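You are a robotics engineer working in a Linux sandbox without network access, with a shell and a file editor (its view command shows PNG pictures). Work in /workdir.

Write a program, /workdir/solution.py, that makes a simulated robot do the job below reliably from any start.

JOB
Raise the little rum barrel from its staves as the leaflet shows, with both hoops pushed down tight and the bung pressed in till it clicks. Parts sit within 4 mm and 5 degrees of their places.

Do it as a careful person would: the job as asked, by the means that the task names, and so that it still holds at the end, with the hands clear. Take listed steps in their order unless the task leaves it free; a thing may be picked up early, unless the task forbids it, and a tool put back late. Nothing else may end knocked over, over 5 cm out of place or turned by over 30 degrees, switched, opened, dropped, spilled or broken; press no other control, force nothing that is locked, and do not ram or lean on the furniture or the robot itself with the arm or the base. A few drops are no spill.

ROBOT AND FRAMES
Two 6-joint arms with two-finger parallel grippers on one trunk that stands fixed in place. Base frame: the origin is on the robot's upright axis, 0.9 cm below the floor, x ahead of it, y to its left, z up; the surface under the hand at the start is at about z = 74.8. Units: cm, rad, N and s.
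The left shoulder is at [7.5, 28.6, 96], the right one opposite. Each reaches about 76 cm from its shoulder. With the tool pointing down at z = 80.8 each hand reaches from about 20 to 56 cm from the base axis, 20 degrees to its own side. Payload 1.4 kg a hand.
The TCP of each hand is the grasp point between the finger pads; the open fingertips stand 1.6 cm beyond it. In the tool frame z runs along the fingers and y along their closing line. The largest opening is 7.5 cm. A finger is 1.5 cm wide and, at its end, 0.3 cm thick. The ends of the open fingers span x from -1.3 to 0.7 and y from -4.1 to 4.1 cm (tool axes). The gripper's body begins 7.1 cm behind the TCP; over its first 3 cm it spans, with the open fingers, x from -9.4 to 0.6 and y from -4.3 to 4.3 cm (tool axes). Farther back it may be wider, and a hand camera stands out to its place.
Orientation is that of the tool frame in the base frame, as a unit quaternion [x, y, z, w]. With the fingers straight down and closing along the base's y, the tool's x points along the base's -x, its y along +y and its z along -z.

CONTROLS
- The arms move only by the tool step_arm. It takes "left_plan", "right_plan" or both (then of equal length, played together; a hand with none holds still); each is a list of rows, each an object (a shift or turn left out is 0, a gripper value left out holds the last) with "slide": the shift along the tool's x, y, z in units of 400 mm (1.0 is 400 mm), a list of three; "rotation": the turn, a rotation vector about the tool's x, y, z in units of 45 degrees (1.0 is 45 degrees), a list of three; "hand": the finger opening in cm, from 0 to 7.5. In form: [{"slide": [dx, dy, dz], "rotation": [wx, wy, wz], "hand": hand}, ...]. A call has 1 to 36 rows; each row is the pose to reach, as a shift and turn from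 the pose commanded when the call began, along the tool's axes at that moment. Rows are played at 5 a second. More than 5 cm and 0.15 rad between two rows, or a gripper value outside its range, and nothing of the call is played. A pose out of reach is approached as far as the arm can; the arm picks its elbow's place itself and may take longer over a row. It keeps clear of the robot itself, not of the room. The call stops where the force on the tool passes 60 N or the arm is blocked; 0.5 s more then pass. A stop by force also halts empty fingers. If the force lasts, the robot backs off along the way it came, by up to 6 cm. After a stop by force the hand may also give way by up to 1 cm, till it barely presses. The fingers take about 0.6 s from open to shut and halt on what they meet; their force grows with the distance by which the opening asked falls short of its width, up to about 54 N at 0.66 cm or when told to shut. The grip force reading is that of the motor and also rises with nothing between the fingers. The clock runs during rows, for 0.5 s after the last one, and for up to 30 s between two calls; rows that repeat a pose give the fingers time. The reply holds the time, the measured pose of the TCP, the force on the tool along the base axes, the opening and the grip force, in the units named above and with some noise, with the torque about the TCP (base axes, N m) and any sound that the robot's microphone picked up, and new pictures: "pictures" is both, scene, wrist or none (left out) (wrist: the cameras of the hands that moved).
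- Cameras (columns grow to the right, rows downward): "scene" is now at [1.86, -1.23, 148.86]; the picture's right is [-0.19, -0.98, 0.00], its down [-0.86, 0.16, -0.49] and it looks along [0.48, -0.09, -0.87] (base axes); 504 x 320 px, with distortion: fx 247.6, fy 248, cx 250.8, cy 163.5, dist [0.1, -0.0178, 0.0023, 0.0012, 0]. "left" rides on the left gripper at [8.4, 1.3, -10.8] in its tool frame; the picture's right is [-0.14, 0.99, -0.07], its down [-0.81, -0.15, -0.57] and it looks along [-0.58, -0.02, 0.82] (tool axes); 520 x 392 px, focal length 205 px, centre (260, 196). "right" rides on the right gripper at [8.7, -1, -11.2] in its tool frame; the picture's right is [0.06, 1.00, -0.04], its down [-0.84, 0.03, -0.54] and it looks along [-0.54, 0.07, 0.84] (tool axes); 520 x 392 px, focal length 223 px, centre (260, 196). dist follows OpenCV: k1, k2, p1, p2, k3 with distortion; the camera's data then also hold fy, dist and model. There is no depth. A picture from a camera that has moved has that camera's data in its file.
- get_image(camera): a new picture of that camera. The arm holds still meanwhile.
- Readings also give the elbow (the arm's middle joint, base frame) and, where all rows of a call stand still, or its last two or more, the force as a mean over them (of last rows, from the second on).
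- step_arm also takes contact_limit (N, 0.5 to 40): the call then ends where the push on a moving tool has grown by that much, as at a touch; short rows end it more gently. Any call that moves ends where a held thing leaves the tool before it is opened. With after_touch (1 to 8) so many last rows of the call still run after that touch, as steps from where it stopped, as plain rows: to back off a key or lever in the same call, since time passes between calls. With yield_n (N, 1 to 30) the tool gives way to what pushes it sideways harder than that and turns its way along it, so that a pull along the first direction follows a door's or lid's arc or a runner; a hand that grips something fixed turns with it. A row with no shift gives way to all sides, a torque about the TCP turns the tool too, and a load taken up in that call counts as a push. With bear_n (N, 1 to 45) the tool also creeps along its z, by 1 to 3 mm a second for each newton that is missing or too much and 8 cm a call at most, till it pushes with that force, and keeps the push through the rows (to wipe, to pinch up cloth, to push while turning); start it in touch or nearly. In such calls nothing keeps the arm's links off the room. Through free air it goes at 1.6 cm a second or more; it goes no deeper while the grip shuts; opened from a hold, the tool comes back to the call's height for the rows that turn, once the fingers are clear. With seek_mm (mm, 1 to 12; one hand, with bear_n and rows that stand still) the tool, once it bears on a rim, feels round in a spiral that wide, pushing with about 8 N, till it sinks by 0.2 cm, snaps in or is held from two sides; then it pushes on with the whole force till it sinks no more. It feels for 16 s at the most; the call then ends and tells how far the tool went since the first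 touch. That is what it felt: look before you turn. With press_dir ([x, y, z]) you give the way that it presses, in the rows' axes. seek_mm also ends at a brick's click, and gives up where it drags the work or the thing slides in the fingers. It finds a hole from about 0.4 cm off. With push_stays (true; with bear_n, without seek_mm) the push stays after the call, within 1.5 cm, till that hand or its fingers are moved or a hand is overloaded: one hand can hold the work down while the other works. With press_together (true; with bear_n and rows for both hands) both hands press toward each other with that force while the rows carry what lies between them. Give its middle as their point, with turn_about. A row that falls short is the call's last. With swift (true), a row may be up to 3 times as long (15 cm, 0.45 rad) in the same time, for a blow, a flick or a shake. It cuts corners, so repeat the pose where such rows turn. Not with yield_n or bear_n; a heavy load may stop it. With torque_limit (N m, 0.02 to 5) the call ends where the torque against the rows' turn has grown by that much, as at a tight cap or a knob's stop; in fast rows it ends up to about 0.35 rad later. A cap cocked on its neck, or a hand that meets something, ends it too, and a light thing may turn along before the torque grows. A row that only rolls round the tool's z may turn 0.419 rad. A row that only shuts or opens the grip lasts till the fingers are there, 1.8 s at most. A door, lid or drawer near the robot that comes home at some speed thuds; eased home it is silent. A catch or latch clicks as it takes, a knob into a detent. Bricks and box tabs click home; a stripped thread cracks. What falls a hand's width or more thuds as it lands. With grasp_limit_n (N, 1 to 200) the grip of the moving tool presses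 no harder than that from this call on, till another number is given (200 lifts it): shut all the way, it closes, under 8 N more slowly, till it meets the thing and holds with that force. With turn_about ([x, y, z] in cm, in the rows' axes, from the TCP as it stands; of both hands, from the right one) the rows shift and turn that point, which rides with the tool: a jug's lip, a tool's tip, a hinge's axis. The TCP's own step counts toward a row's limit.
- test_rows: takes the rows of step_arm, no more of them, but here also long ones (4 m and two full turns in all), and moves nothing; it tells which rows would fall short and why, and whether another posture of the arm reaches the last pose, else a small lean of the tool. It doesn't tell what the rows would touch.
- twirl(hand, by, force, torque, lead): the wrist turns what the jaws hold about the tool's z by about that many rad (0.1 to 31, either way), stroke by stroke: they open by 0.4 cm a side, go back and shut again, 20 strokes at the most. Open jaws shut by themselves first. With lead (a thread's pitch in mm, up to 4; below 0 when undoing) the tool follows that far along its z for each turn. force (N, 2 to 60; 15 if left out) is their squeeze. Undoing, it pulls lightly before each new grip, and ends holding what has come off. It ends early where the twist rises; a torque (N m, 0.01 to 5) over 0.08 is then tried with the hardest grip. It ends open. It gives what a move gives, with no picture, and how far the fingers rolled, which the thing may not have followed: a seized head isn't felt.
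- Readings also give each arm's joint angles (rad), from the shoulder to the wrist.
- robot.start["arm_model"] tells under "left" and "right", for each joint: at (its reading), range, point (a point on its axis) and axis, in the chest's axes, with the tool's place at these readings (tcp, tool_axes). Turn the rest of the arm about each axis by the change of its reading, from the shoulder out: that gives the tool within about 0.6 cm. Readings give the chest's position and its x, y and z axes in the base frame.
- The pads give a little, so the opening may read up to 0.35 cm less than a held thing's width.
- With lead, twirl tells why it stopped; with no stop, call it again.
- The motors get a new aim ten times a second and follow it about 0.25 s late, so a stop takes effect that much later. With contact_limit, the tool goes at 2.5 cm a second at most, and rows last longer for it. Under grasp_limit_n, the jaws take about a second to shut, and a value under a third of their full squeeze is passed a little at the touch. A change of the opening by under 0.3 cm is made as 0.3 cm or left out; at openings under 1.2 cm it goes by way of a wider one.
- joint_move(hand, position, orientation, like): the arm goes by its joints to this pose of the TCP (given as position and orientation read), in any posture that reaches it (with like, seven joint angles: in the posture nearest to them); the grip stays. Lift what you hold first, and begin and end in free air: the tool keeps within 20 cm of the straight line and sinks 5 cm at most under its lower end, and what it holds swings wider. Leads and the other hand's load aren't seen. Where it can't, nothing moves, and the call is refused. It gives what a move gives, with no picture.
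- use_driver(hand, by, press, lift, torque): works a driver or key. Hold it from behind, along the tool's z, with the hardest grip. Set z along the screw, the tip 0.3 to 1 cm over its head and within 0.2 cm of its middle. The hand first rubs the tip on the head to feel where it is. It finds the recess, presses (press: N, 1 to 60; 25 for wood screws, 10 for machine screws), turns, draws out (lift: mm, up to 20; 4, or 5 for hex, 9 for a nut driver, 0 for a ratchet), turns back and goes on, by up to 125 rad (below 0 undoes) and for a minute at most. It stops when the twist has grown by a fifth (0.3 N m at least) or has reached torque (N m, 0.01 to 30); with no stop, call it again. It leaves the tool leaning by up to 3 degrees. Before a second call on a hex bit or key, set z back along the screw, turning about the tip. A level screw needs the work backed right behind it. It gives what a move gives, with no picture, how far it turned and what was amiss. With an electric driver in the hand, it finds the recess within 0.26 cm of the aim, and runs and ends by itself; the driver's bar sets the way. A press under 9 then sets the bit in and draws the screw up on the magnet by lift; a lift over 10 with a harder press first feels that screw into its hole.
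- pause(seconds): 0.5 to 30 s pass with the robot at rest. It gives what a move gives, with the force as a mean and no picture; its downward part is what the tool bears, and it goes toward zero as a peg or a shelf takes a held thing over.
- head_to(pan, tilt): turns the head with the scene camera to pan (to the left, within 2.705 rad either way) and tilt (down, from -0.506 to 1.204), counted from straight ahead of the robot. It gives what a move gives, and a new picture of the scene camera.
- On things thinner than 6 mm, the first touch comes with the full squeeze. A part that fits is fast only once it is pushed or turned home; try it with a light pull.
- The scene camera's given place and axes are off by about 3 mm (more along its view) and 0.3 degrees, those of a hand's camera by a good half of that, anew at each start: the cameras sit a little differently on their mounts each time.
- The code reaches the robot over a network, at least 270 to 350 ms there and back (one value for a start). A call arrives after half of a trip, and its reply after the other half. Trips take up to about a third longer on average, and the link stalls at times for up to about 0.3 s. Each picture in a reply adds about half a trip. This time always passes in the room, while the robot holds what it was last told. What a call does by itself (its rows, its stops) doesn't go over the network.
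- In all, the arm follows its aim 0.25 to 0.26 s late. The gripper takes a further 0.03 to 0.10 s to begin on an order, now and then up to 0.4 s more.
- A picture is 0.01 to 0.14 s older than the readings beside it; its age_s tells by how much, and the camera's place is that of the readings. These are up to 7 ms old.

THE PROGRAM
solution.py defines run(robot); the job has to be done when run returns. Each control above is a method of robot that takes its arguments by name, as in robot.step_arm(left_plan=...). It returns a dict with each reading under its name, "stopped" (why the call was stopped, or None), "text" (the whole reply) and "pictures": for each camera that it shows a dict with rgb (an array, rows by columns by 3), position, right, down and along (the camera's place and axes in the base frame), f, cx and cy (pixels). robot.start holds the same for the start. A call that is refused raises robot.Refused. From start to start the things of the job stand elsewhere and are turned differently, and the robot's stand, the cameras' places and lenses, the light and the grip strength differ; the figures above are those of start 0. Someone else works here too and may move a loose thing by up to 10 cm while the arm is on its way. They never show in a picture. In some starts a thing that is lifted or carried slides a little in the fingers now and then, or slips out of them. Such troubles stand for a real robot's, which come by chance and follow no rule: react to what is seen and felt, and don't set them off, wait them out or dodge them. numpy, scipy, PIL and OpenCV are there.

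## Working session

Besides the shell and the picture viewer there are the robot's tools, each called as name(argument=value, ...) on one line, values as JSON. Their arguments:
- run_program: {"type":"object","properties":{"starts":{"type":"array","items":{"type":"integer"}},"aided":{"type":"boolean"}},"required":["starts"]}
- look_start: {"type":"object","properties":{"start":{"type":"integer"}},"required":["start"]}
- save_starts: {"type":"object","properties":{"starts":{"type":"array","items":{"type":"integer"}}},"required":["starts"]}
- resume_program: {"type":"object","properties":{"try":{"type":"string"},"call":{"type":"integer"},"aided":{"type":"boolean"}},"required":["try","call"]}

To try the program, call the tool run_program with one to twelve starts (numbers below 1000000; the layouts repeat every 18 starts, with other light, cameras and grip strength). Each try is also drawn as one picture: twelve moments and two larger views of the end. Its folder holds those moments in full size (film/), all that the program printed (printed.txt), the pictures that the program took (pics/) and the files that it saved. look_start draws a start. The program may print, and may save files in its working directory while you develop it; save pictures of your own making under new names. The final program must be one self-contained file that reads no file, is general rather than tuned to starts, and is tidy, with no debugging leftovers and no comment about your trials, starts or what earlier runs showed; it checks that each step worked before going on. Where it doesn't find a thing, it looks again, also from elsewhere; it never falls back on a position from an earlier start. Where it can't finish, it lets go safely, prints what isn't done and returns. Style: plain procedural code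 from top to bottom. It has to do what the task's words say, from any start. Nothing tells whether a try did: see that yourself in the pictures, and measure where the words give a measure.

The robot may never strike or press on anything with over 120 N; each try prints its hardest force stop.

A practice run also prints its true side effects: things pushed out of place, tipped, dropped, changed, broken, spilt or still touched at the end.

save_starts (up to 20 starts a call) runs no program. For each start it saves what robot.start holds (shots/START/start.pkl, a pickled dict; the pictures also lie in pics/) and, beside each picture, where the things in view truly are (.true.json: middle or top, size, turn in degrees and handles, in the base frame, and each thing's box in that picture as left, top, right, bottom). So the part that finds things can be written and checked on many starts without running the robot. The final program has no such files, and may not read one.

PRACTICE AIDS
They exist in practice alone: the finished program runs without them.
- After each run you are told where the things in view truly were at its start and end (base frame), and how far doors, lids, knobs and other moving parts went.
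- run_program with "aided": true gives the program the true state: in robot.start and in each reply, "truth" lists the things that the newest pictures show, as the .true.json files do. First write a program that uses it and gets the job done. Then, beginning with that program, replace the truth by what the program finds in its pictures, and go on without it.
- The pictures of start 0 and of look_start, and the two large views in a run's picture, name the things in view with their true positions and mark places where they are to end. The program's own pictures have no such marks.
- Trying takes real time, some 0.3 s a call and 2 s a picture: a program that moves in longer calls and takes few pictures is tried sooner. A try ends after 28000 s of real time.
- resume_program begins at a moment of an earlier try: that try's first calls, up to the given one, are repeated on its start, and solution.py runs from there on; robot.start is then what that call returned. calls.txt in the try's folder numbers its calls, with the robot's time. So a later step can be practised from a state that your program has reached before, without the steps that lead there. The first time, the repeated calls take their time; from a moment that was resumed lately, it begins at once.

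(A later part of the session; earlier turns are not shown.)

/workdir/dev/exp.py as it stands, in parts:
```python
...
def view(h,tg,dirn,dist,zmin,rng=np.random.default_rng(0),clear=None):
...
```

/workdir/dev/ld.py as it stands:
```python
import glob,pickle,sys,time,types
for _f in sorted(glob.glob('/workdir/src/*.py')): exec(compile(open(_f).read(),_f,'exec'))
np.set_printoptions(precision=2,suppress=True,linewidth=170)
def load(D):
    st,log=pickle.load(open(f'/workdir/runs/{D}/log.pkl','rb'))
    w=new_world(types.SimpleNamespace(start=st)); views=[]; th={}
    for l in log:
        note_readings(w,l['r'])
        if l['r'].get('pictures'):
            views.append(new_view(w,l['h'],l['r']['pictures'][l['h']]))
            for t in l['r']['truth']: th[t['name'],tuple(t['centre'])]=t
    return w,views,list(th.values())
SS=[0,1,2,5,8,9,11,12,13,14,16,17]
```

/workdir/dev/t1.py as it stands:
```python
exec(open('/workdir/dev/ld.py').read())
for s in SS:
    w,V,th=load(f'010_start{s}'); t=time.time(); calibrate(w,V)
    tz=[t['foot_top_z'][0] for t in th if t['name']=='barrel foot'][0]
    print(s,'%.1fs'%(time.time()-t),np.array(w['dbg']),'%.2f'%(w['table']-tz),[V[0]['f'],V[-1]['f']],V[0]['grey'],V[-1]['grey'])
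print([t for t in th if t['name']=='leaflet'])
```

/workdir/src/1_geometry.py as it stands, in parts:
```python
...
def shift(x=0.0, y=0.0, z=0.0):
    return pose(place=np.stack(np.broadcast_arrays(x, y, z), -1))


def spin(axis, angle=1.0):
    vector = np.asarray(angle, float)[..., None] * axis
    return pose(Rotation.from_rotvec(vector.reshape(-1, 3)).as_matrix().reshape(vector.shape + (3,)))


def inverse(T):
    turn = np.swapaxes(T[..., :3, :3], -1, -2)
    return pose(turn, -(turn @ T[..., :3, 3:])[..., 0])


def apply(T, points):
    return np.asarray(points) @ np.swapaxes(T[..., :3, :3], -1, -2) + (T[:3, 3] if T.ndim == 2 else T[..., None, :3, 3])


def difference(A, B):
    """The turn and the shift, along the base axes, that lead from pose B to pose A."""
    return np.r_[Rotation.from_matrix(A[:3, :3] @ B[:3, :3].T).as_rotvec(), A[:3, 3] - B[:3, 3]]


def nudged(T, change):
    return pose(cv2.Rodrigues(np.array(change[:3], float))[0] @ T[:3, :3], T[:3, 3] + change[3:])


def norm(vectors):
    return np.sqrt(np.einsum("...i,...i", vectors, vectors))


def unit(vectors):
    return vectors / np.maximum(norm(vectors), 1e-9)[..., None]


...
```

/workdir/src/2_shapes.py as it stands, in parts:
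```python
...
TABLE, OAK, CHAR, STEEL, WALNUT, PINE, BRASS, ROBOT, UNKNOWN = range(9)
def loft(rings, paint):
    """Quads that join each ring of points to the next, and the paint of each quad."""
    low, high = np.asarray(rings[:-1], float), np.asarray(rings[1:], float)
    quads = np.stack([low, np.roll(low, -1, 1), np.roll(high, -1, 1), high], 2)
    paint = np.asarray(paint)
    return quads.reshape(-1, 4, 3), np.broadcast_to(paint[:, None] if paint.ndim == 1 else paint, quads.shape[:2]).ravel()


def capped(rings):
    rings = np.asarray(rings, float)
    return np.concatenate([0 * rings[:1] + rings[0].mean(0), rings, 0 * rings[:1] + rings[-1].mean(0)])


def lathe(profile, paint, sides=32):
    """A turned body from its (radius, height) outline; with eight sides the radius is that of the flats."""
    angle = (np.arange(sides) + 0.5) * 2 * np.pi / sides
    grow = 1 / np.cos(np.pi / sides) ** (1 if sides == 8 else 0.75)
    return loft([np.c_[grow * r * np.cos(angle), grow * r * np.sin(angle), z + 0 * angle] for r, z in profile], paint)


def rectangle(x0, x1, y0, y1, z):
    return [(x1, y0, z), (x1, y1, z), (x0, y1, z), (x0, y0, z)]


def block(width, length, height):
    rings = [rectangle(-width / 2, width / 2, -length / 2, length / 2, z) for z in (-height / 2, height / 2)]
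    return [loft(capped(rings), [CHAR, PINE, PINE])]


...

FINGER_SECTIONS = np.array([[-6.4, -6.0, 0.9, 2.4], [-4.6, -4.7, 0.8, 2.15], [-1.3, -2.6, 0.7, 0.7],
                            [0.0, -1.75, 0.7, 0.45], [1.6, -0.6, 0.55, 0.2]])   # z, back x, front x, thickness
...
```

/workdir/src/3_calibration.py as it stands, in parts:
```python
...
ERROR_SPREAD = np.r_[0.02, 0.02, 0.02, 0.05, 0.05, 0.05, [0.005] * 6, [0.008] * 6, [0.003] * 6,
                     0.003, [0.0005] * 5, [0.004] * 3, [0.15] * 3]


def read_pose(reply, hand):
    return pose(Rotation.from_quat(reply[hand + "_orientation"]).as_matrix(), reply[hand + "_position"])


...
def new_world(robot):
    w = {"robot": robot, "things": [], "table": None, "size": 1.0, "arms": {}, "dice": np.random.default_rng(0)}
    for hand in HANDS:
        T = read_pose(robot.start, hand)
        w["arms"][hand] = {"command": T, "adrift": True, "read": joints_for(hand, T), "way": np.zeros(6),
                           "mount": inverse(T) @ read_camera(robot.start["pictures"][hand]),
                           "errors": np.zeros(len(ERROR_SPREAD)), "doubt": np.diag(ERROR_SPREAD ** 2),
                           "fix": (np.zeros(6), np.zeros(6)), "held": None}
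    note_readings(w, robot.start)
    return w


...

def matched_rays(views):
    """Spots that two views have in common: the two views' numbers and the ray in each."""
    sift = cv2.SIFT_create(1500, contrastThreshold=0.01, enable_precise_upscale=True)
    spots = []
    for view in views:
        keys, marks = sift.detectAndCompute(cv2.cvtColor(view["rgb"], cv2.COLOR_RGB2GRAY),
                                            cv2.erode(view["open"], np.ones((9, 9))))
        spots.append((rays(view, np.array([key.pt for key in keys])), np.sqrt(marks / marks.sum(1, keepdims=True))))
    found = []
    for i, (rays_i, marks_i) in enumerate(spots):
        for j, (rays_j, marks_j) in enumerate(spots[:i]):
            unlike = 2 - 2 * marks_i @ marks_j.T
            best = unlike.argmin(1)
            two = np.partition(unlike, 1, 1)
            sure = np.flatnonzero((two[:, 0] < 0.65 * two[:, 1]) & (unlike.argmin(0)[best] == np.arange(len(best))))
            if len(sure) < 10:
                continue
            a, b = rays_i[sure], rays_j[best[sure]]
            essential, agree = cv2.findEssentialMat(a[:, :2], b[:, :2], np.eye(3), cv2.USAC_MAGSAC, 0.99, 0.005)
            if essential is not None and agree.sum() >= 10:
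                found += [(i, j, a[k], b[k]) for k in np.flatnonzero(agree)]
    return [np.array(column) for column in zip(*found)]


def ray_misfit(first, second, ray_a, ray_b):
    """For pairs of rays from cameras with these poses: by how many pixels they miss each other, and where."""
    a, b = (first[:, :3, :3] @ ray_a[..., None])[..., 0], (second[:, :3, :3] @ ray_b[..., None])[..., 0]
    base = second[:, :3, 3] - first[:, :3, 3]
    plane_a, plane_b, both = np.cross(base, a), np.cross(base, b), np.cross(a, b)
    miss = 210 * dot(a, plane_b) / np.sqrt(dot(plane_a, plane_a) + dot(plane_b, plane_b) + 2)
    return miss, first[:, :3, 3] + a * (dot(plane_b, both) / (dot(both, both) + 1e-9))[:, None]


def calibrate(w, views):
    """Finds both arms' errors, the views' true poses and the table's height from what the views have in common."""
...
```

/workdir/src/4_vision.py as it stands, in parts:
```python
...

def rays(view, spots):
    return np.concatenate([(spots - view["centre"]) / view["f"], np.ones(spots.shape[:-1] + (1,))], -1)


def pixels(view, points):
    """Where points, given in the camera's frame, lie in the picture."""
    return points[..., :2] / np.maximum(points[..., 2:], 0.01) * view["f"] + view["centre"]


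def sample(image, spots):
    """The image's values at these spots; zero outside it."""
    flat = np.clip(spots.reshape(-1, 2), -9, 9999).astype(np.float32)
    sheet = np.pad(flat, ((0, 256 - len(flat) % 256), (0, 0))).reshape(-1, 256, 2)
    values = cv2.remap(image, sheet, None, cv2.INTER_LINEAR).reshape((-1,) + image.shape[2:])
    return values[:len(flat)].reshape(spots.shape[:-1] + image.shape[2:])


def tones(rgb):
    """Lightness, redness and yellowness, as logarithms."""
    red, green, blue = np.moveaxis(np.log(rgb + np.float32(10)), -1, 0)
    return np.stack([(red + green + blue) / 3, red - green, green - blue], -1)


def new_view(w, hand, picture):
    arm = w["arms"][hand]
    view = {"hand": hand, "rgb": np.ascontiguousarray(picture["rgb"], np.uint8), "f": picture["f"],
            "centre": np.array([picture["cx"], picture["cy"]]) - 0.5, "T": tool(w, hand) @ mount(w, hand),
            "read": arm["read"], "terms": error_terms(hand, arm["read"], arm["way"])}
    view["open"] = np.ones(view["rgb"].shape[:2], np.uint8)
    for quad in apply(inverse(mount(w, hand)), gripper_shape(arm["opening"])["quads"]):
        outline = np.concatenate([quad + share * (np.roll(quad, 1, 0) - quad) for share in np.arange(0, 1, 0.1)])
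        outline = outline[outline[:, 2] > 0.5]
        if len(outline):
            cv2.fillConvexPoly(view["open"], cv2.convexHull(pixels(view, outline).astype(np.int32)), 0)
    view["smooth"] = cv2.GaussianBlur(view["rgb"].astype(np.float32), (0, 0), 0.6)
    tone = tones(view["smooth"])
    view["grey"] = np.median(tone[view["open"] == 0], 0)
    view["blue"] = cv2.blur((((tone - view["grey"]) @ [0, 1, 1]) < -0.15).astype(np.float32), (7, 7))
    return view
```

View /workdir/pics/m.png

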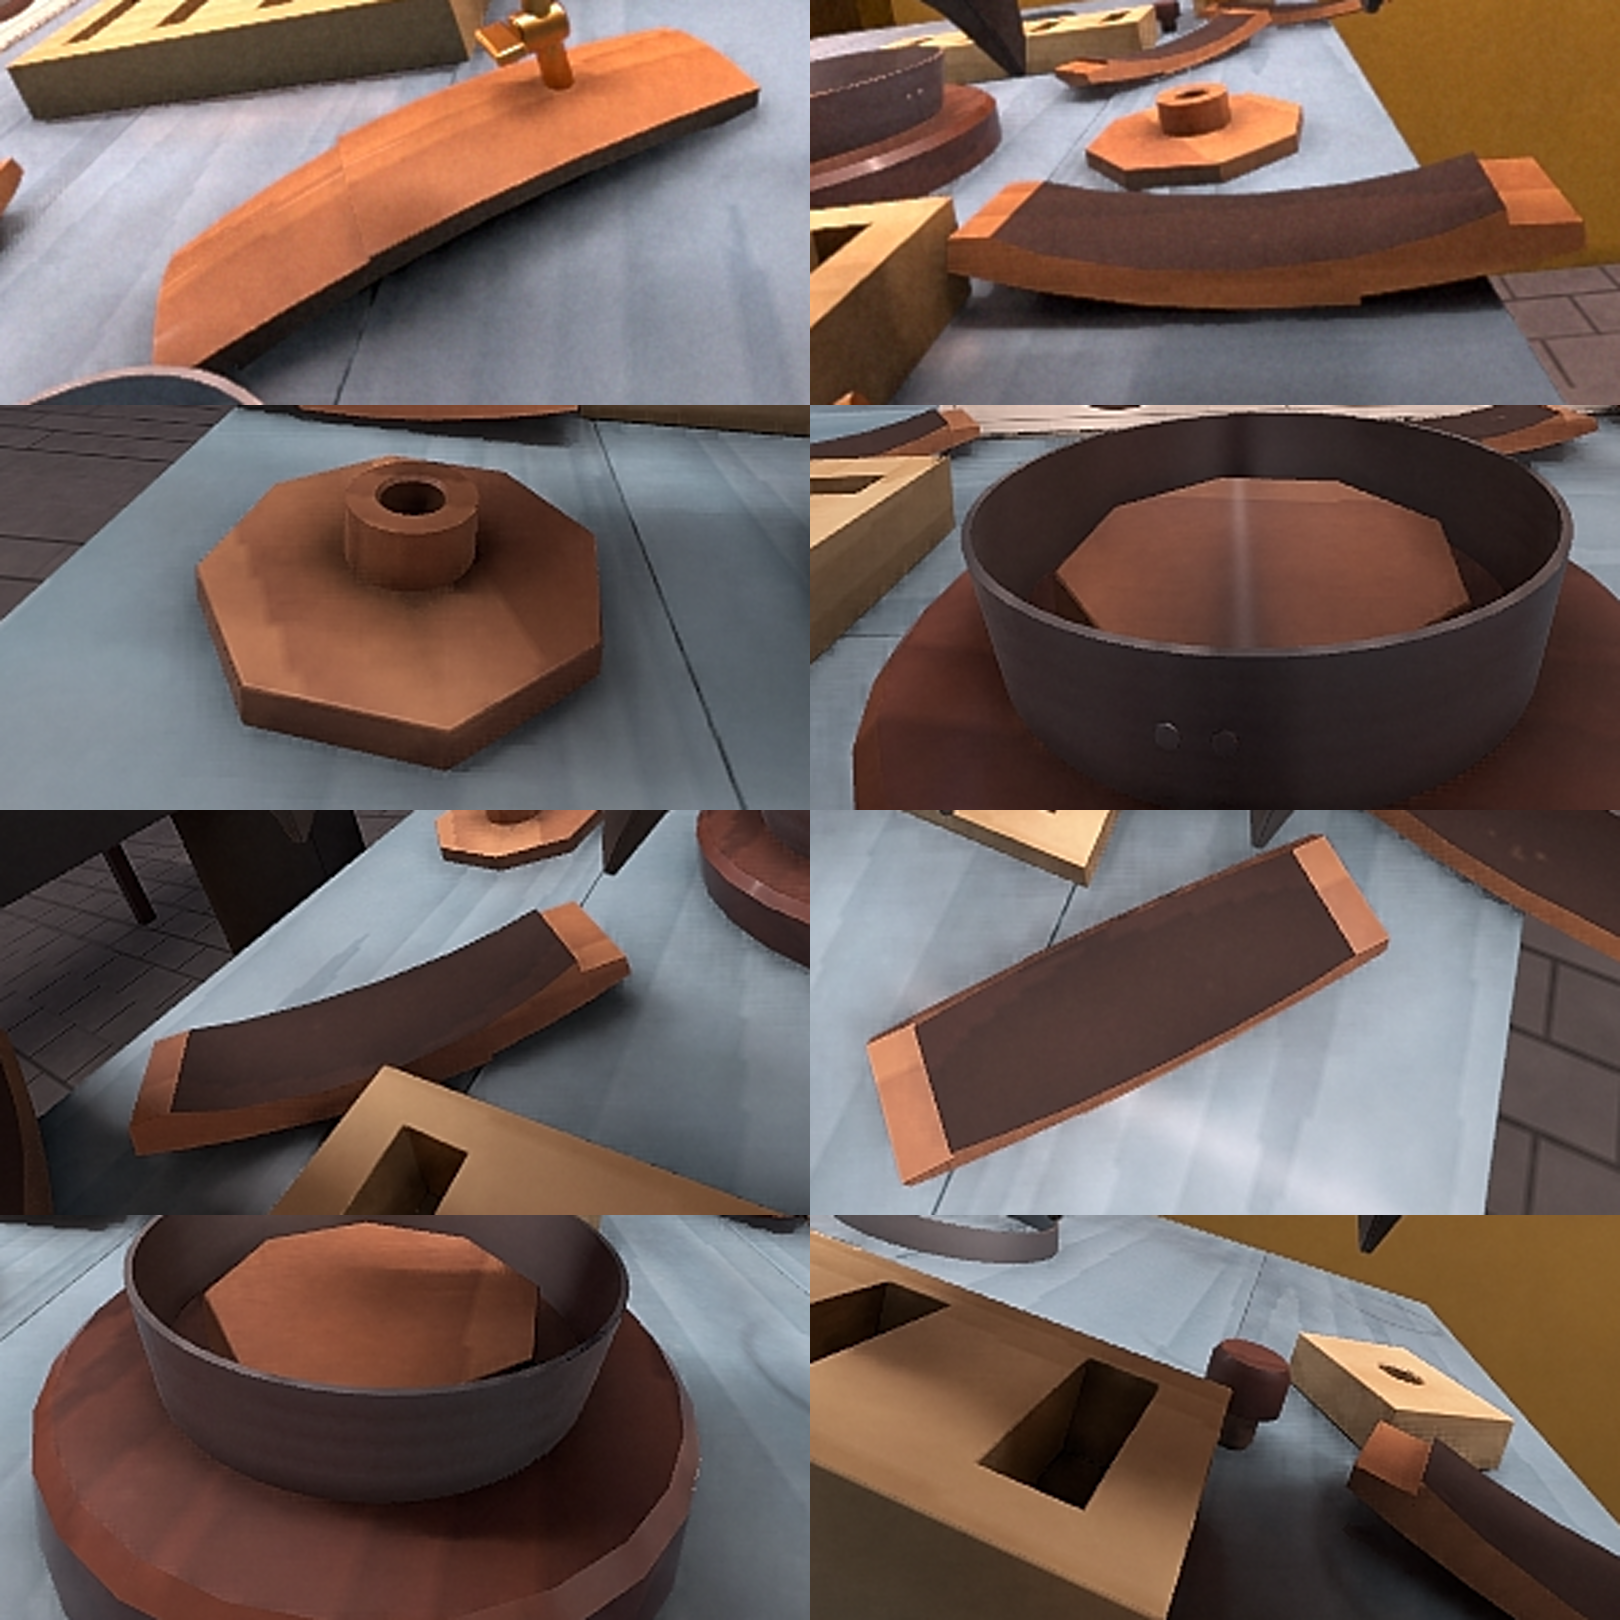

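```bash
cd /workdir && python3 - <<'E'
import pickle,numpy as np
st,log=pickle.load(open('runs/007_start7/log.pkl','rb'))
th={}
n=0
for l in log:
    if l['r'].get('pictures'):
        for t in l['r']['truth']: th.setdefault((t['name'],tuple(t['centre'])),[t,[]])[1].append(n)
        n+=1
for k,(t,v) in th.items(): print({a:b for a,b in t.items()},v[0],v[-1])
C=pickle.load(open('runs/007_start7/sfm.pkl','rb'));print(C[1])
print(st['pictures']['left'].keys())
E
```

```text
{'name': 'barrel foot', 'centre': [50.9, -13.5, 77.0], 'size': [15.7, 15.7, 4.9], 'yaw': -105.0, 'tilt': 0, 'foot_top_z': [74.6, 79.5]} 0 45
{'name': 'tap stave', 'centre': [39.3, 11.9, 77.3], 'size': [4.8, 5.5, 15.0], 'yaw': -63.0, 'tilt': 90, 'foot_top_z': [74.5, 80.1]} 0 45
{'name': 'oak stave', 'centre': [67.5, 6.7, 75.7], 'size': [4.8, 2.2, 15.0], 'yaw': 35.0, 'tilt': 91, 'foot_top_z': [74.3, 77.2]} 0 45
{'name': 'oak stave', 'centre': [31.8, -0.8, 75.7], 'size': [4.8, 2.2, 15.0], 'yaw': -99.0, 'tilt': 91, 'foot_top_z': [74.5, 77.0]} 0 45
{'name': 'oak stave', 'centre': [61.6, 14.3, 75.7], 'size': [4.8, 2.2, 15.0], 'yaw': 112.0, 'tilt': 91, 'foot_top_z': [74.3, 77.2]} 0 45
{'name': 'oak stave', 'centre': [65.7, -23.1, 75.7], 'size': [4.8, 2.2, 15.0], 'yaw': 3.0, 'tilt': 91, 'foot_top_z': [74.5, 77.0]} 0 45
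{'name': 'oak stave', 'centre': [35.5, -26.4, 75.7], 'size': [4.8, 2.2, 15.0], 'yaw': 133.0, 'tilt': 91, 'foot_top_z': [74.5, 77.0]} 0 45
{'name': 'oak stave', 'centre': [63.3, -38.9, 75.7], 'size': [4.8, 2.2, 15.0], 'yaw': 111.0, 'tilt': 87, 'foot_top_z': [73.9, 77.5]} 0 45
{'name': 'oak stave', 'centre': [26.4, -36.2, 75.7], 'size': [4.8, 2.2, 15.0], 'yaw': 68.0, 'tilt': 91, 'foot_top_z': [74.5, 77.0]} 0 45
{'name': 'wide hoop', 'centre': [44.7, 23.3, 75.4], 'size': [12.6, 12.6, 1.7], 'yaw': -154.0, 'tilt': 0, 'foot_top_z': [74.6, 76.3]} 0 45
{'name': 'small hoop', 'centre': [52.8, -52.1, 75.3], 'size': [11.6, 11.6, 1.4], 'yaw': 111.0, 'tilt': 0, 'foot_top_z': [74.6, 76.0]} 0 45
{'name': 'barrel head', 'centre': [33.6, -11.2, 75.7], 'size': [8.6, 8.6, 2.2], 'yaw': 124.0, 'tilt': 0, 'foot_top_z': [74.6, 76.8]} 0 45
{'name': 'barrel bung', 'centre': [36.8, -40.0, 76.0], 'size': [2.4, 2.4, 2.7], 'yaw': 110.0, 'tilt': 0, 'foot_top_z': [74.6, 77.3]} 0 45
{'name': 'stave block', 'centre': [48.1, -33.5, 76.1], 'size': [7.1, 21.0, 3.0], 'yaw': -94.0, 'tilt': 0, 'foot_top_z': [74.6, 77.6]} 0 45
{'name': 'stave block', 'centre': [50.3, 1.4, 76.1], 'size': [7.1, 21.0, 3.0], 'yaw': -94.0, 'tilt': 0, 'foot_top_z': [74.6, 77.6]} 0 43
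{'name': 'leaflet', 'centre': [81.0, -18.2, 87.7], 'size': [41.4, 19.0, 26.1], 'yaw': -94.0, 'tilt': 0, 'foot_top_z': [74.6, 100.7]} 0 27
{'name': 'bung block', 'centre': [31.0, -45.2, 75.6], 'size': [5.6, 5.6, 2.1], 'yaw': -60.0, 'tilt': 0, 'foot_top_z': [74.6, 76.7]} 12 45Traceback (most recent call last):
  File "<stdin>", line 10, in <module>
FileNotFoundError: [Errno 2] No such file or directory: 'runs/007_start7/sfm.pkl'
```

```bash
cd /workdir && python3 - <<'E'
import re
s=open('src/3_calibration.py').read()
a=s.index('def matched_rays'); b=s.index('def ray_misfit')
s=s[:a]+'''def plan_view(view, image, height, cell):
    """The image as it would look from straight above if all that it shows lay at this height."""
    camera = np.array([[view["f"], 0, view["centre"][0]], [0, view["f"], view["centre"][1]], [0, 0, 1]])
    to_table = np.array([[0, cell, AREA[0, 0]], [cell, 0, AREA[0, 1]], [0, 0, height], [0, 0, 1]])
    warp = camera @ inverse(view["T"])[:3] @ to_table
    rows, columns = ((AREA[1] - AREA[0]) / cell).astype(int)
    plan = cv2.warpPerspective(image, warp, (columns, rows), flags=cv2.INTER_LINEAR | cv2.WARP_INVERSE_MAP)
    plan[warp[2, 0] * np.arange(columns) + warp[2, 1] * np.arange(rows)[:, None] + warp[2, 2] < 1] = 0
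    return plan


def landmarks(view):
    """Distinct spots on and near the table: their rays, rough places and descriptions."""
    cell = 0.15
    light = tones(view["smooth"])[..., 0]
    light = plan_view(view, light, ROUGH_TABLE, cell)
    seen = plan_view(view, view["open"], ROUGH_TABLE, cell)
    detail = seen * (light - cv2.blur(light * seen, (25, 25)) / (cv2.blur(seen * np.float32(1), (25, 25)) + 1e-3))
    detail /= np.sqrt(cv2.blur(detail ** 2, (25, 25)) + 0.03 ** 2)
    detail = np.clip(128 + 45 * detail, 0, 255).astype(np.uint8)
    sift = cv2.SIFT_create(contrastThreshold=0.03, enable_precise_upscale=True)
    keys = {key.pt: key for key in sift.detect(detail, cv2.erode(seen, np.ones((13, 13))))}.values()
    keys = [cv2.KeyPoint(*key.pt, max(key.size, 3.5), 0) for key in sorted(keys, key=lambda key: -key.response)[:900]]
    keys, marks = sift.compute(detail, keys)
    places = np.array([[AREA[0, 0] + cell * key.pt[1], AREA[0, 1] + cell * key.pt[0], ROUGH_TABLE] for key in keys])
    ahead = apply(inverse(view["T"]), places)
    return ahead / ahead[:, 2:], places, np.sqrt(marks / marks.sum(1, keepdims=True))


def matched_rays(views):
    """Spots that two views have in common: the two views' numbers and the ray in each."""
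    spots, found = [landmarks(view) for view in views], []
    for i, (rays_i, places_i, marks_i) in enumerate(spots):
        for j, (rays_j, places_j, marks_j) in enumerate(spots[:i]):
            unlike = np.where(norm(places_i[:, None] - places_j) < 12, 2 - 2 * marks_i @ marks_j.T, 2)
            best, two = unlike.argmin(1), np.partition(unlike, 1, 1)
            sure = (two[:, 0] < 0.65 * np.minimum(two[:, 1], 0.4)) & (unlike.argmin(0)[best] == np.arange(len(best)))
            found += [(i, j, rays_i[k], rays_j[best[k]]) for k in np.flatnonzero(sure)]
    return [np.array(column) for column in zip(*found)]


'''+s[b:]
s=s.replace('''

def read_pose''','''
ROUGH_TABLE = 74.8
AREA = np.array([[8.0, -75.0], [88.0, 75.0]])     # where things are looked for


def read_pose''',1).replace('0.15] * 3]\n\nROUGH','0.15] * 3]\nROUGH')
open('src/3_calibration.py','w').write(s)
E
sed -i "s/,\[V\[0\]\['f'\].*/)/; \$d" dev/t1.py; python3 dev/t1.py
```

```text
0 4.8s [4689.      0.65  788.      0.16   88.      0.45] -0.33
1 4.0s [4812.      0.58 1154.      0.14  128.      0.43] 0.44
2 3.9s [5158.      0.62 1483.      0.15  195.      0.46] 0.73
5 3.8s [4763.      0.53 1255.      0.15  236.      0.55] 0.07
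8 4.1s [5204.      0.51 1673.      0.11  199.      0.45] -0.23
9 4.2s [4347.      0.62 1107.      0.13  150.      0.34] 0.06
11 3.9s [4719.      0.44 1204.      0.13  125.      0.51] 0.08
12 4.2s [5619.      0.51 1656.      0.14  240.      0.61] -0.06
13 4.2s [6212.      0.54 1351.      0.16  262.      0.63] 0.32
14 4.0s [3672.      0.56  656.      0.22  124.      0.43] 0.00
16 4.1s [5489.      0.4  1558.      0.12  235.      0.59] -0.28
17 4.1s [5622.      0.31 2464.      0.11  300.      0.63] 0.31
```

```bash
cd /workdir && python3 - <<'E'
s=open('src/2_shapes.py').read()
a=s.index('def block('); b=s.index('FINGER_SECTIONS =')
s=s[:a]+'''def block(width, length, height, paint=(CHAR, PINE, PINE)):
    rings = [rectangle(-width / 2, width / 2, -length / 2, length / 2, z) for z in (-height / 2, height / 2)]
    return loft(capped(rings), paint)


def placed(T, part):
    return apply(T, part[0]), part[1]


def spread_over(lengths, step):
    """Even steps along each of these lengths: the length's number and the share of it, for every step."""
    counts = np.maximum(np.round(lengths / step), 1).astype(int)
    which = np.repeat(np.arange(len(counts)), counts)
    return which, (np.arange(len(which)) - (np.cumsum(counts) - counts)[which] + 0.5) / counts[which]


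def solid(parts):
    """A body's faces, with points along its edges and on its skin."""
    quads, paint = (np.concatenate(column) for column in zip(*parts))
    normal = np.cross(quads[:, 2] - quads[:, 0], quads[:, 3] - quads[:, 1])
    real = norm(normal) > 1e-7
    quads, paint, normal = quads[real], paint[real], unit(normal[real])
    start, end = quads.reshape(-1, 3), np.roll(quads, -1, 1).reshape(-1, 3)
    real = np.flatnonzero(norm(end - start) > 0.15)
    twins = real[np.array(sorted(cKDTree((start + end)[real]).query_pairs(1e-6)))]
    start, run = start[twins[:, 0]], (end - start)[twins[:, 0]]
    edge, share = spread_over(norm(run), 0.7)
    faces = twins[edge].T // 4
    strip, up = spread_over(norm(quads[:, 2:].mean(1) - quads[:, :2].mean(1)), 0.45)
    left, right = (quads[strip, a] + up[:, None] * (quads[strip, b] - quads[strip, a]) for a, b in ((0, 3), (1, 2)))
    spot, across = spread_over(norm(right - left), 0.45)
    return {"quads": quads, "paint": paint, "normal": normal, "radius": norm(quads).max(),
            "edge": start[edge] + share[:, None] * run[edge], "edge way": unit(run[edge]), "edge faces": faces,
            "crease": (dot(*normal[faces]) < 0.8) | np.not_equal(*paint[faces]),
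            "skin": left[spot] + across[:, None] * (right - left)[spot], "skin face": strip[spot]}


DIM = dict(L=7.8, Rb=6.55, k1=0.0225, k2=0.0225, step=0.15, zs=3.5, ab=5.55, j1=0.0225, j2=0.0225, z1=-6.8, z2=6.4, a0=4.3, a2=4.7, a3=4.7, gap=0.01,
           fR=8.2, fh=1.8, fR2=7.8, fz=2.2, b0=5.7, b1=6.35, bt=0.17, fH=5.07, fa=4.4, fa2=4.2, fy=3.0, fy2=3.2,
           w0=6.55, w1=6.2, wh=0.9, wt=0.17, s0=6.05, s1=5.6, sh=0.75, ha=4.5, ha0=4.5, hz=0.9, hH=2.35, hc=1.3, hh=0.65,
           nr=1.27, nH=2.8, nz=1.2, ns=0.65, nc=0.2, tz=-3.0, Bx=7.45, By=21.9, Bz=3.15, Cx=5.85, Cz=2.15)
STAVE_RADIUS = 6.0


def stave():
    """Its middle is at the origin; x points out of the barrel and z up it."""
    d = DIM
    def out(z, up): return d["Rb"] - (d["k1"] if z < 0 else d["k2"]) * z * z - up * d["step"]
    def inn(z): return d["ab"] - (d["j1"] if z < 0 else d["j2"]) * z * z
    rows = [(-d["L"], d["a0"], out(-d["L"], 0))] + [(z, inn(z), out(z, 0)) for z in (d["z1"], -5.2, -3.5, -1.8, 0, 1.8, d["zs"])]
    rows += [(z, inn(z), out(z, 1)) for z in (d["zs"], 5, d["z2"])] + [(d["z2"], d["a2"], out(d["z2"], 1)), (d["L"], d["a3"], out(d["L"], 1))]
    rings = []
    for z, inside, outside in rows:
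        angle = np.linspace(-1, 1, 5) * (EIGHTH / 2 - d["gap"] / outside)
        half = inside * np.tan(EIGHTH / 2) - d["gap"]
        rings.append(np.c_[np.r_[outside * np.cos(angle), inside, inside] - STAVE_RADIUS,
                           np.r_[outside * np.sin(angle), half, -half], [z] * 7])
    paint = np.full((len(rings) + 1, 7), OAK)
    paint[2:-3, 5] = CHAR
    return loft(capped(rings), paint)


def part_shapes():
    d = DIM
    def hoop(r0, r1, h): return [lathe([(r0, -h), (r1, h), (r1 - d["wt"], h), (r0 - d["wt"], -h), (r0, -h)], STEEL)]
    tap = shift(0.3, 0, d["tz"])
    shapes = {
        "oak stave": [stave()],
        "tap stave": [stave(), placed(tap @ shift(1.75), block(3.5, 0.8, 0.8, BRASS)),
                      placed(tap @ shift(2.0, 0, 0.9), block(0.9, 1.0, 2.8, BRASS))],
        "foot": [lathe([(0, 0), (d["fR"], 0), (d["fR"], d["fh"]), (d["fR2"], d["fz"]), (d["b0"], d["fz"]), (d["b1"], d["fH"]),
                        (d["b1"] - d["bt"], d["fH"]), (d["b0"] - d["bt"], d["fz"]), (4, d["fz"])], [WALNUT] * 4 + [STEEL] * 3 + [WALNUT]),
                 lathe([(d["fa"], d["fz"]), (d["fa"], d["fy"]), (d["fa2"], d["fy2"]), (0, d["fy2"])], OAK, 8)],
        "wide hoop": hoop(d["w0"], d["w1"], d["wh"]), "small hoop": hoop(d["s0"], d["s1"], d["sh"]),
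        "head": [lathe([(1, 0), (d["ha0"], 0), (d["ha"], d["hz"]), (1, d["hz"])], OAK, 8),
                 lathe([(d["hc"], d["hz"]), (d["hc"], d["hH"]), (d["hh"], d["hH"]), (d["hh"], 0)], [OAK, OAK, CHAR], 16)],
        "bung": [lathe([(0, 0), (d["ns"], 0), (d["ns"], d["nz"]), (d["nr"], d["nz"]), (d["nr"], d["nH"] - d["nc"]), (d["nr"] - d["nc"], d["nH"]), (0, d["nH"])], WALNUT, 16)],
        "stave block": [block(d["Bx"], d["By"], d["Bz"])], "bung block": [block(d["Cx"], d["Cx"], d["Cz"])]}
    return {kind: solid(parts) for kind, parts in shapes.items()}


SHAPES = part_shapes()
'''+s[b:]
open('src/2_shapes.py','w').write(s)
open('src/5_fitting.py','w').write('''

# ---------------------------------------------------------------- fitting shapes to the edges in pictures

def faces_in_view(w, view, things):
    """The things' faces that are turned to the camera: outlines in the picture, planes, paints and owners."""
    faces = [(np.zeros((0, 4, 2)), np.zeros((0, 3)), np.zeros(0, int), np.zeros(0, int))]
    for number, thing in enumerate(things):
        shape, T = SHAPES[thing["kind"]], inverse(view["T"]) @ thing["T"]
        quads, normal = apply(T, w["size"] * shape["quads"]), shape["normal"] @ T[:3, :3].T
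        reach = dot(normal, quads.mean(1))
        front = (reach < 0) & (quads[..., 2].min(1) > 1)
        faces.append((pixels(view, quads[front]), normal[front] / reach[front, None], shape["paint"][front],
                      np.full(front.sum(), number)))
    return [np.concatenate(column) for column in zip(*faces)]


def first_hits(view, faces, spots):
    """Depth and paint of the nearest face behind each spot of the picture."""
    depth, seen = np.full(len(spots), np.inf), np.full(len(spots), TABLE)
    low, high = faces[0].min(1).astype(np.float32), faces[0].max(1).astype(np.float32)
    near = np.flatnonzero(((low < spots.max(0, initial=0)) & (high > spots.min(0, initial=9999))).all(1))
    u, v = spots.astype(np.float32).T[..., None]
    spot, face = np.nonzero((u > low[near, 0]) & (u < high[near, 0]) & (v > low[near, 1]) & (v < high[near, 1]))
    outline, plane, paint = (column[near[face]] for column in faces[:3])
    x, y = (outline - spots[spot, None]).T
    inside = np.flatnonzero((x * np.roll(y, -1, 0) <= y * np.roll(x, -1, 0) + 1e-6).all(0))
    distance = 1 / dot(plane[inside], rays(view, spots[spot[inside]]))
    order = np.argsort(-distance)
    depth[spot[inside][order]], seen[spot[inside][order]] = distance[order], paint[inside][order]
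    return depth, seen


def edge_matches(w, view, faces, thing, reach):
    """For the points of a thing's edges that the view should show: the picture's edges within reach across them."""
    shape, T = SHAPES[thing["kind"]], inverse(view["T"]) @ thing["T"]
    points = apply(T, w["size"] * shape["edge"])
    facing = dot((shape["normal"] @ T[:3, :3].T)[shape["edge faces"]], points) < 0
    spots = pixels(view, points)
    keep = np.flatnonzero(((facing[0] != facing[1]) | (facing[0] & shape["crease"])) & (points[:, 2] > 2)
                          & (sample(view["clear"], spots) > 0))
    if len(keep) < 4:
        return None
    along = unit(pixels(view, points[keep] + 0.01 * shape["edge way"][keep] @ T[:3, :3].T) - spots[keep])
    points, spots, across = points[keep], spots[keep], along @ [[0, 1], [-1, 0]]
    depth, paint = (column.reshape(2, -1) for column in first_hits(view, faces, np.r_[spots - 0.3 * across, spots + 0.3 * across]))
    keep = depth.max(0) > points[:, 2] - 0.25
    if keep.sum() < 4:
        return None
    points, spots, along, across, paint = points[keep], spots[keep], along[keep], across[keep], paint[:, keep]
    steps = np.arange(-reach - 1.5, reach + 1.6, 0.5)
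    line = spots[:, None] + steps[:, None] * across[:, None]
    colour = sum(sample(view["smooth"], line + side * along[:, None]) for side in (-1.2, 0, 1.2)) / 3
    sharp = norm(colour[:, 2:] - colour[:, :-2])
    tone = tones(colour) * CONTRAST
    jump = tone[:, 4:] - tone[:, :-4]
    palette = w["arms"][view["hand"]]["palette"] * CONTRAST
    plain = (paint[0] == paint[1]) | (paint == STEEL).any(0) & (paint != OAK).all(0)
    agree = np.where(plain[:, None], 0.6, np.clip(0.4 + dot(unit(jump), unit(palette[paint[1]] - palette[paint[0]])[:, None]), 0, 1))
    before, here, after = sharp[:, :-2], sharp[:, 1:-1], sharp[:, 2:]
    quality = dot(jump, jump) / (dot(jump, jump) + 0.2 ** 2) * agree * (here > before) * (here >= after)
    quality *= sample(view["clear"], line[:, 2:-2])
    offset = steps[2:-2] + 0.25 * (after - before) / np.maximum(2 * here - before - after, abs(after - before) + 1e-6)
    best = np.argsort(-quality, 1)[:, :4]
    pull = np.c_[across, -dot(across, points[:, :2]) / points[:, 2]] * (view["f"] / points[:, 2:]) @ view["T"][:3, :3].T
    lever = apply(view["T"], points) - thing["T"][:3, 3]
    return {"offset": np.take_along_axis(offset, best, 1), "quality": np.take_along_axis(quality, best, 1),
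            "by thing": np.c_[np.cross(lever, pull), pull], "by size": dot(lever, pull),
            "by camera": -np.c_[np.cross(points @ view["T"][:3, :3].T, pull), pull], "plain": plain,
            "trust": np.full(len(points), 1 / (2 + len(points) / 25)), "spots": spots,
            "index": np.flatnonzero(((facing[0] != facing[1]) | (facing[0] & shape["crease"])) & (apply(T, w["size"] * shape["edge"])[:, 2] > 2) & (sample(view["clear"], pixels(view, apply(T, w["size"] * shape["edge"]))) > 0))[keep],  # DEV
            }


def joined(matches):
    return {name: np.concatenate([match[name] for match in matches]) for name in matches[0]}


def best_change(found, slope, stiffness, drift, reach):
    """The change that lays the edge points on the picture's edges, its covariance, and how well each point fits."""
    change = np.zeros(len(drift))
    for blur in np.geomspace(reach / 2.5, max(reach / 6, 0.5), 5):
        miss = found["offset"] - (slope @ change)[:, None]
        chance = found["quality"] * np.exp(-0.5 * (miss / blur / 1.3) ** 2)
        share = chance / (chance.sum(1, keepdims=True) + 0.15) * found["trust"][:, None] / blur ** 2
        doubt = np.linalg.inv(slope.T * share.sum(1) @ slope + stiffness)
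        change += doubt @ (slope.T @ dot(share, miss) - stiffness @ (drift + change))
    return change, doubt, chance.max(1)
''')
s=open('src/4_vision.py').read()
s=s.replace('''def rays(''','''CONTRAST = np.array([1.0, 2.0, 2.0], np.float32)
PALETTE = np.array([[1.0, -0.3, -0.15], [0.8, 0.45, 0.3], [0.3, 0.15, 0.05], [0.4, -0.1, -0.05], [0.3, 0.35, 0.15],
                    [1.2, 0.1, 0.35], [0, 0, 0]])


def rays(''',1).replace('''    return view
''','''    view["clear"] = cv2.erode(view["open"], np.ones((5, 5)), borderValue=0)
    return view
''')
open('src/4_vision.py','w').write(s)
s=open('src/3_calibration.py').read()
s=s.replace('"held": None}','"held": None, "palette": PALETTE}')
open('src/3_calibration.py','w').write(s)
E
cat >> dev/ld.py <<'E'
def overlay(w,view,things,sc=3,crop=None,reach=2):
    im=cv2.resize(view['rgb'][...,::-1],None,fx=sc,fy=sc,interpolation=cv2.INTER_CUBIC); F=faces_in_view(w,view,things)
    for t in things:
        m=edge_matches(w,view,F,t,reach)
        if m:
            ok=(m['quality']*(abs(m['offset'])<1)).max(1)>.15
            for p,o in zip(m['spots'],ok): cv2.circle(im,tuple(np.round(((p+.5)*sc-.5)*4).astype(int)),4,(0,255,0) if o else (255,0,255),-1,cv2.LINE_8,2)
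    if crop is not None:
        c=pixels(view,apply(inverse(view['T']),crop[0]))*sc; im=cv2.getRectSubPix(im,crop[1],tuple(np.round(c)+.5))
    return im
def sheet(ims,cols,name='/workdir/pics/m.png'):
    h=max(i.shape[0] for i in ims);w_=max(i.shape[1] for i in ims)
    M=np.zeros((h*((len(ims)+cols-1)//cols),w_*cols,3),np.uint8)
    for k,i in enumerate(ims): M[h*(k//cols):h*(k//cols)+i.shape[0],w_*(k%cols):w_*(k%cols)+i.shape[1]]=i
    cv2.imwrite(name,M)
E
cat > dev/t2.py <<'E'
exec(open('/workdir/dev/ld.py').read())
w,V,th=load('007_start7'); calibrate(w,V); print(w['dbg'],w['table'])
pickle.dump((w,V,th),open('/tmp/c7.pkl','wb'))
E
time python3 dev/t2.py
```

```text
(15167, np.float64(0.5536742092874548), np.int64(2320), np.float64(0.11088140818342396), np.int64(60), np.float64(0.43286104519951835)) 74.65772497045397
real	0m16.901s
user	0m16.006s
sys	0m2.009s
```

```bash
cd /workdir && cat >> src/5_fitting.py <<'E'


def settle(w, views, thing, others, reaches, spread):
    """Moves a thing to where its edges fit the views best. Gives the share of its edges that are seen there."""
    first, support = thing["T"], 0.0
    rest = [faces_in_view(w, view, others) for view in views]
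    for reach in reaches:
        matches = [edge_matches(w, view, [np.concatenate(pair) for pair in zip(faces, faces_in_view(w, view, [thing]))],
                                thing, reach) for view, faces in zip(views, rest)]
        if not any(matches):
            return 0.0
        found = joined([match for match in matches if match])
        change, _, fits = best_change(found, found["by thing"], np.diag(np.power(spread, -2.0)),
                                      difference(thing["T"], first), reach)
        thing["T"], support = nudged(thing["T"], change), np.mean(fits > 0.1)
    return support
E
cat >> dev/ld.py <<'E'
KIND={'barrel foot':'foot','barrel head':'head','barrel bung':'bung'}
def from_truth(w,t):
    k=KIND.get(t['name'],t['name']); c=np.array(t['centre']); y=np.radians(t['yaw']); s=w['size']
    if k=='leaflet': return []
    if k.endswith('stave'):
        return [dict(kind=k,T=shift(*c)@spin(EZ,y+np.pi/2+f)@spin(EY,np.pi/2)@spin(EZ,r)@shift(0.6*s-(1.75*s if k[0]=='t' else 0))) for f in (0,np.pi) for r in ([0] if k[0]=='o' else [np.pi])]
    if k in ('foot','head','bung'): c[2]=t['foot_top_z'][0]
    return [dict(kind=k,T=shift(*c)@spin(EZ,y))]
E
cat > dev/t3.py <<'E'
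exec(open('/workdir/dev/ld.py').read())
w,V,th=pickle.load(open('/tmp/c7.pkl','rb')); w['size']=0.958
things=[from_truth(w,t)[0] for t in th if from_truth(w,t)]; th=[t for t in th if from_truth(w,t)]
t0=time.time()
for i,t in enumerate(th):
    c=from_truth(w,t); far=[v for v in V if norm(v['T'][:3,3]-t['centre'])>20]
    sc=[settle(w,far,x,things[:i]+things[i+1:],[12,8,5,3],[.1]*3+[2]*3) for x in c]
    things[i]=c[np.argmax(sc)]; print(t['name'],np.array(sc),difference(things[i]['T'],from_truth(w,t)[np.argmax(sc)]['T']))
print(time.time()-t0)
pickle.dump((w,V,th,things),open('/tmp/c7b.pkl','wb'))
sheet([overlay(w,V[i],things,1.6) for i in (0,9,12,21,33,37)],2)
E
time python3 dev/t3.py
```

```text
barrel foot [0.86] [ 0.    0.01 -0.01 -0.71 -1.06  0.1 ]
tap stave [0.64 0.57] [ 0.04 -0.04 -0.02 -0.32 -0.63  0.19]
oak stave [0.72 0.76] [ 0.07 -0.09 -0.02 -0.19 -1.22  0.15]
oak stave [0.64 0.71] [-0.02  0.01 -0.02 -0.65 -0.65  0.21]
oak stave [0.62 0.76] [ 0.1   0.05 -0.03 -0.17 -1.05  0.18]
oak stave [0.68 0.8 ] [-0.01  0.   -0.04 -0.77 -1.34  0.14]
oak stave [0.68 0.71] [-0.02  0.   -0.01 -0.95 -0.88  0.23]
oak stave [0.8  0.82] [-0.06 -0.09 -0.02 -1.06 -1.38  0.23]
oak stave [0.68 0.7 ] [ 0.02 -0.01 -0.02 -1.23 -0.78  0.3 ]
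wide hoop [0.9] [ 0.01 -0.   -0.01 -0.12 -0.73  0.09]
small hoop [0.63] [-0.14  0.1   0.01 -0.92 -1.27 -0.46]
barrel head [0.81] [ 0.   -0.   -0.01 -0.8  -0.76  0.04]
barrel bung [0.79] [ 0.01  0.    0.03 -1.21 -0.89  0.2 ]
stave block [0.96] [-0.    0.   -0.01 -1.09 -1.13  0.07]
stave block [0.95] [ 0.   -0.   -0.02 -0.48 -0.97  0.03]
bung block [0.97] [-0.01  0.   -0.02 -1.31 -0.96  0.12]
4.072454214096069
real	0m4.892s
user	0m4.583s
sys	0m0.304s
```

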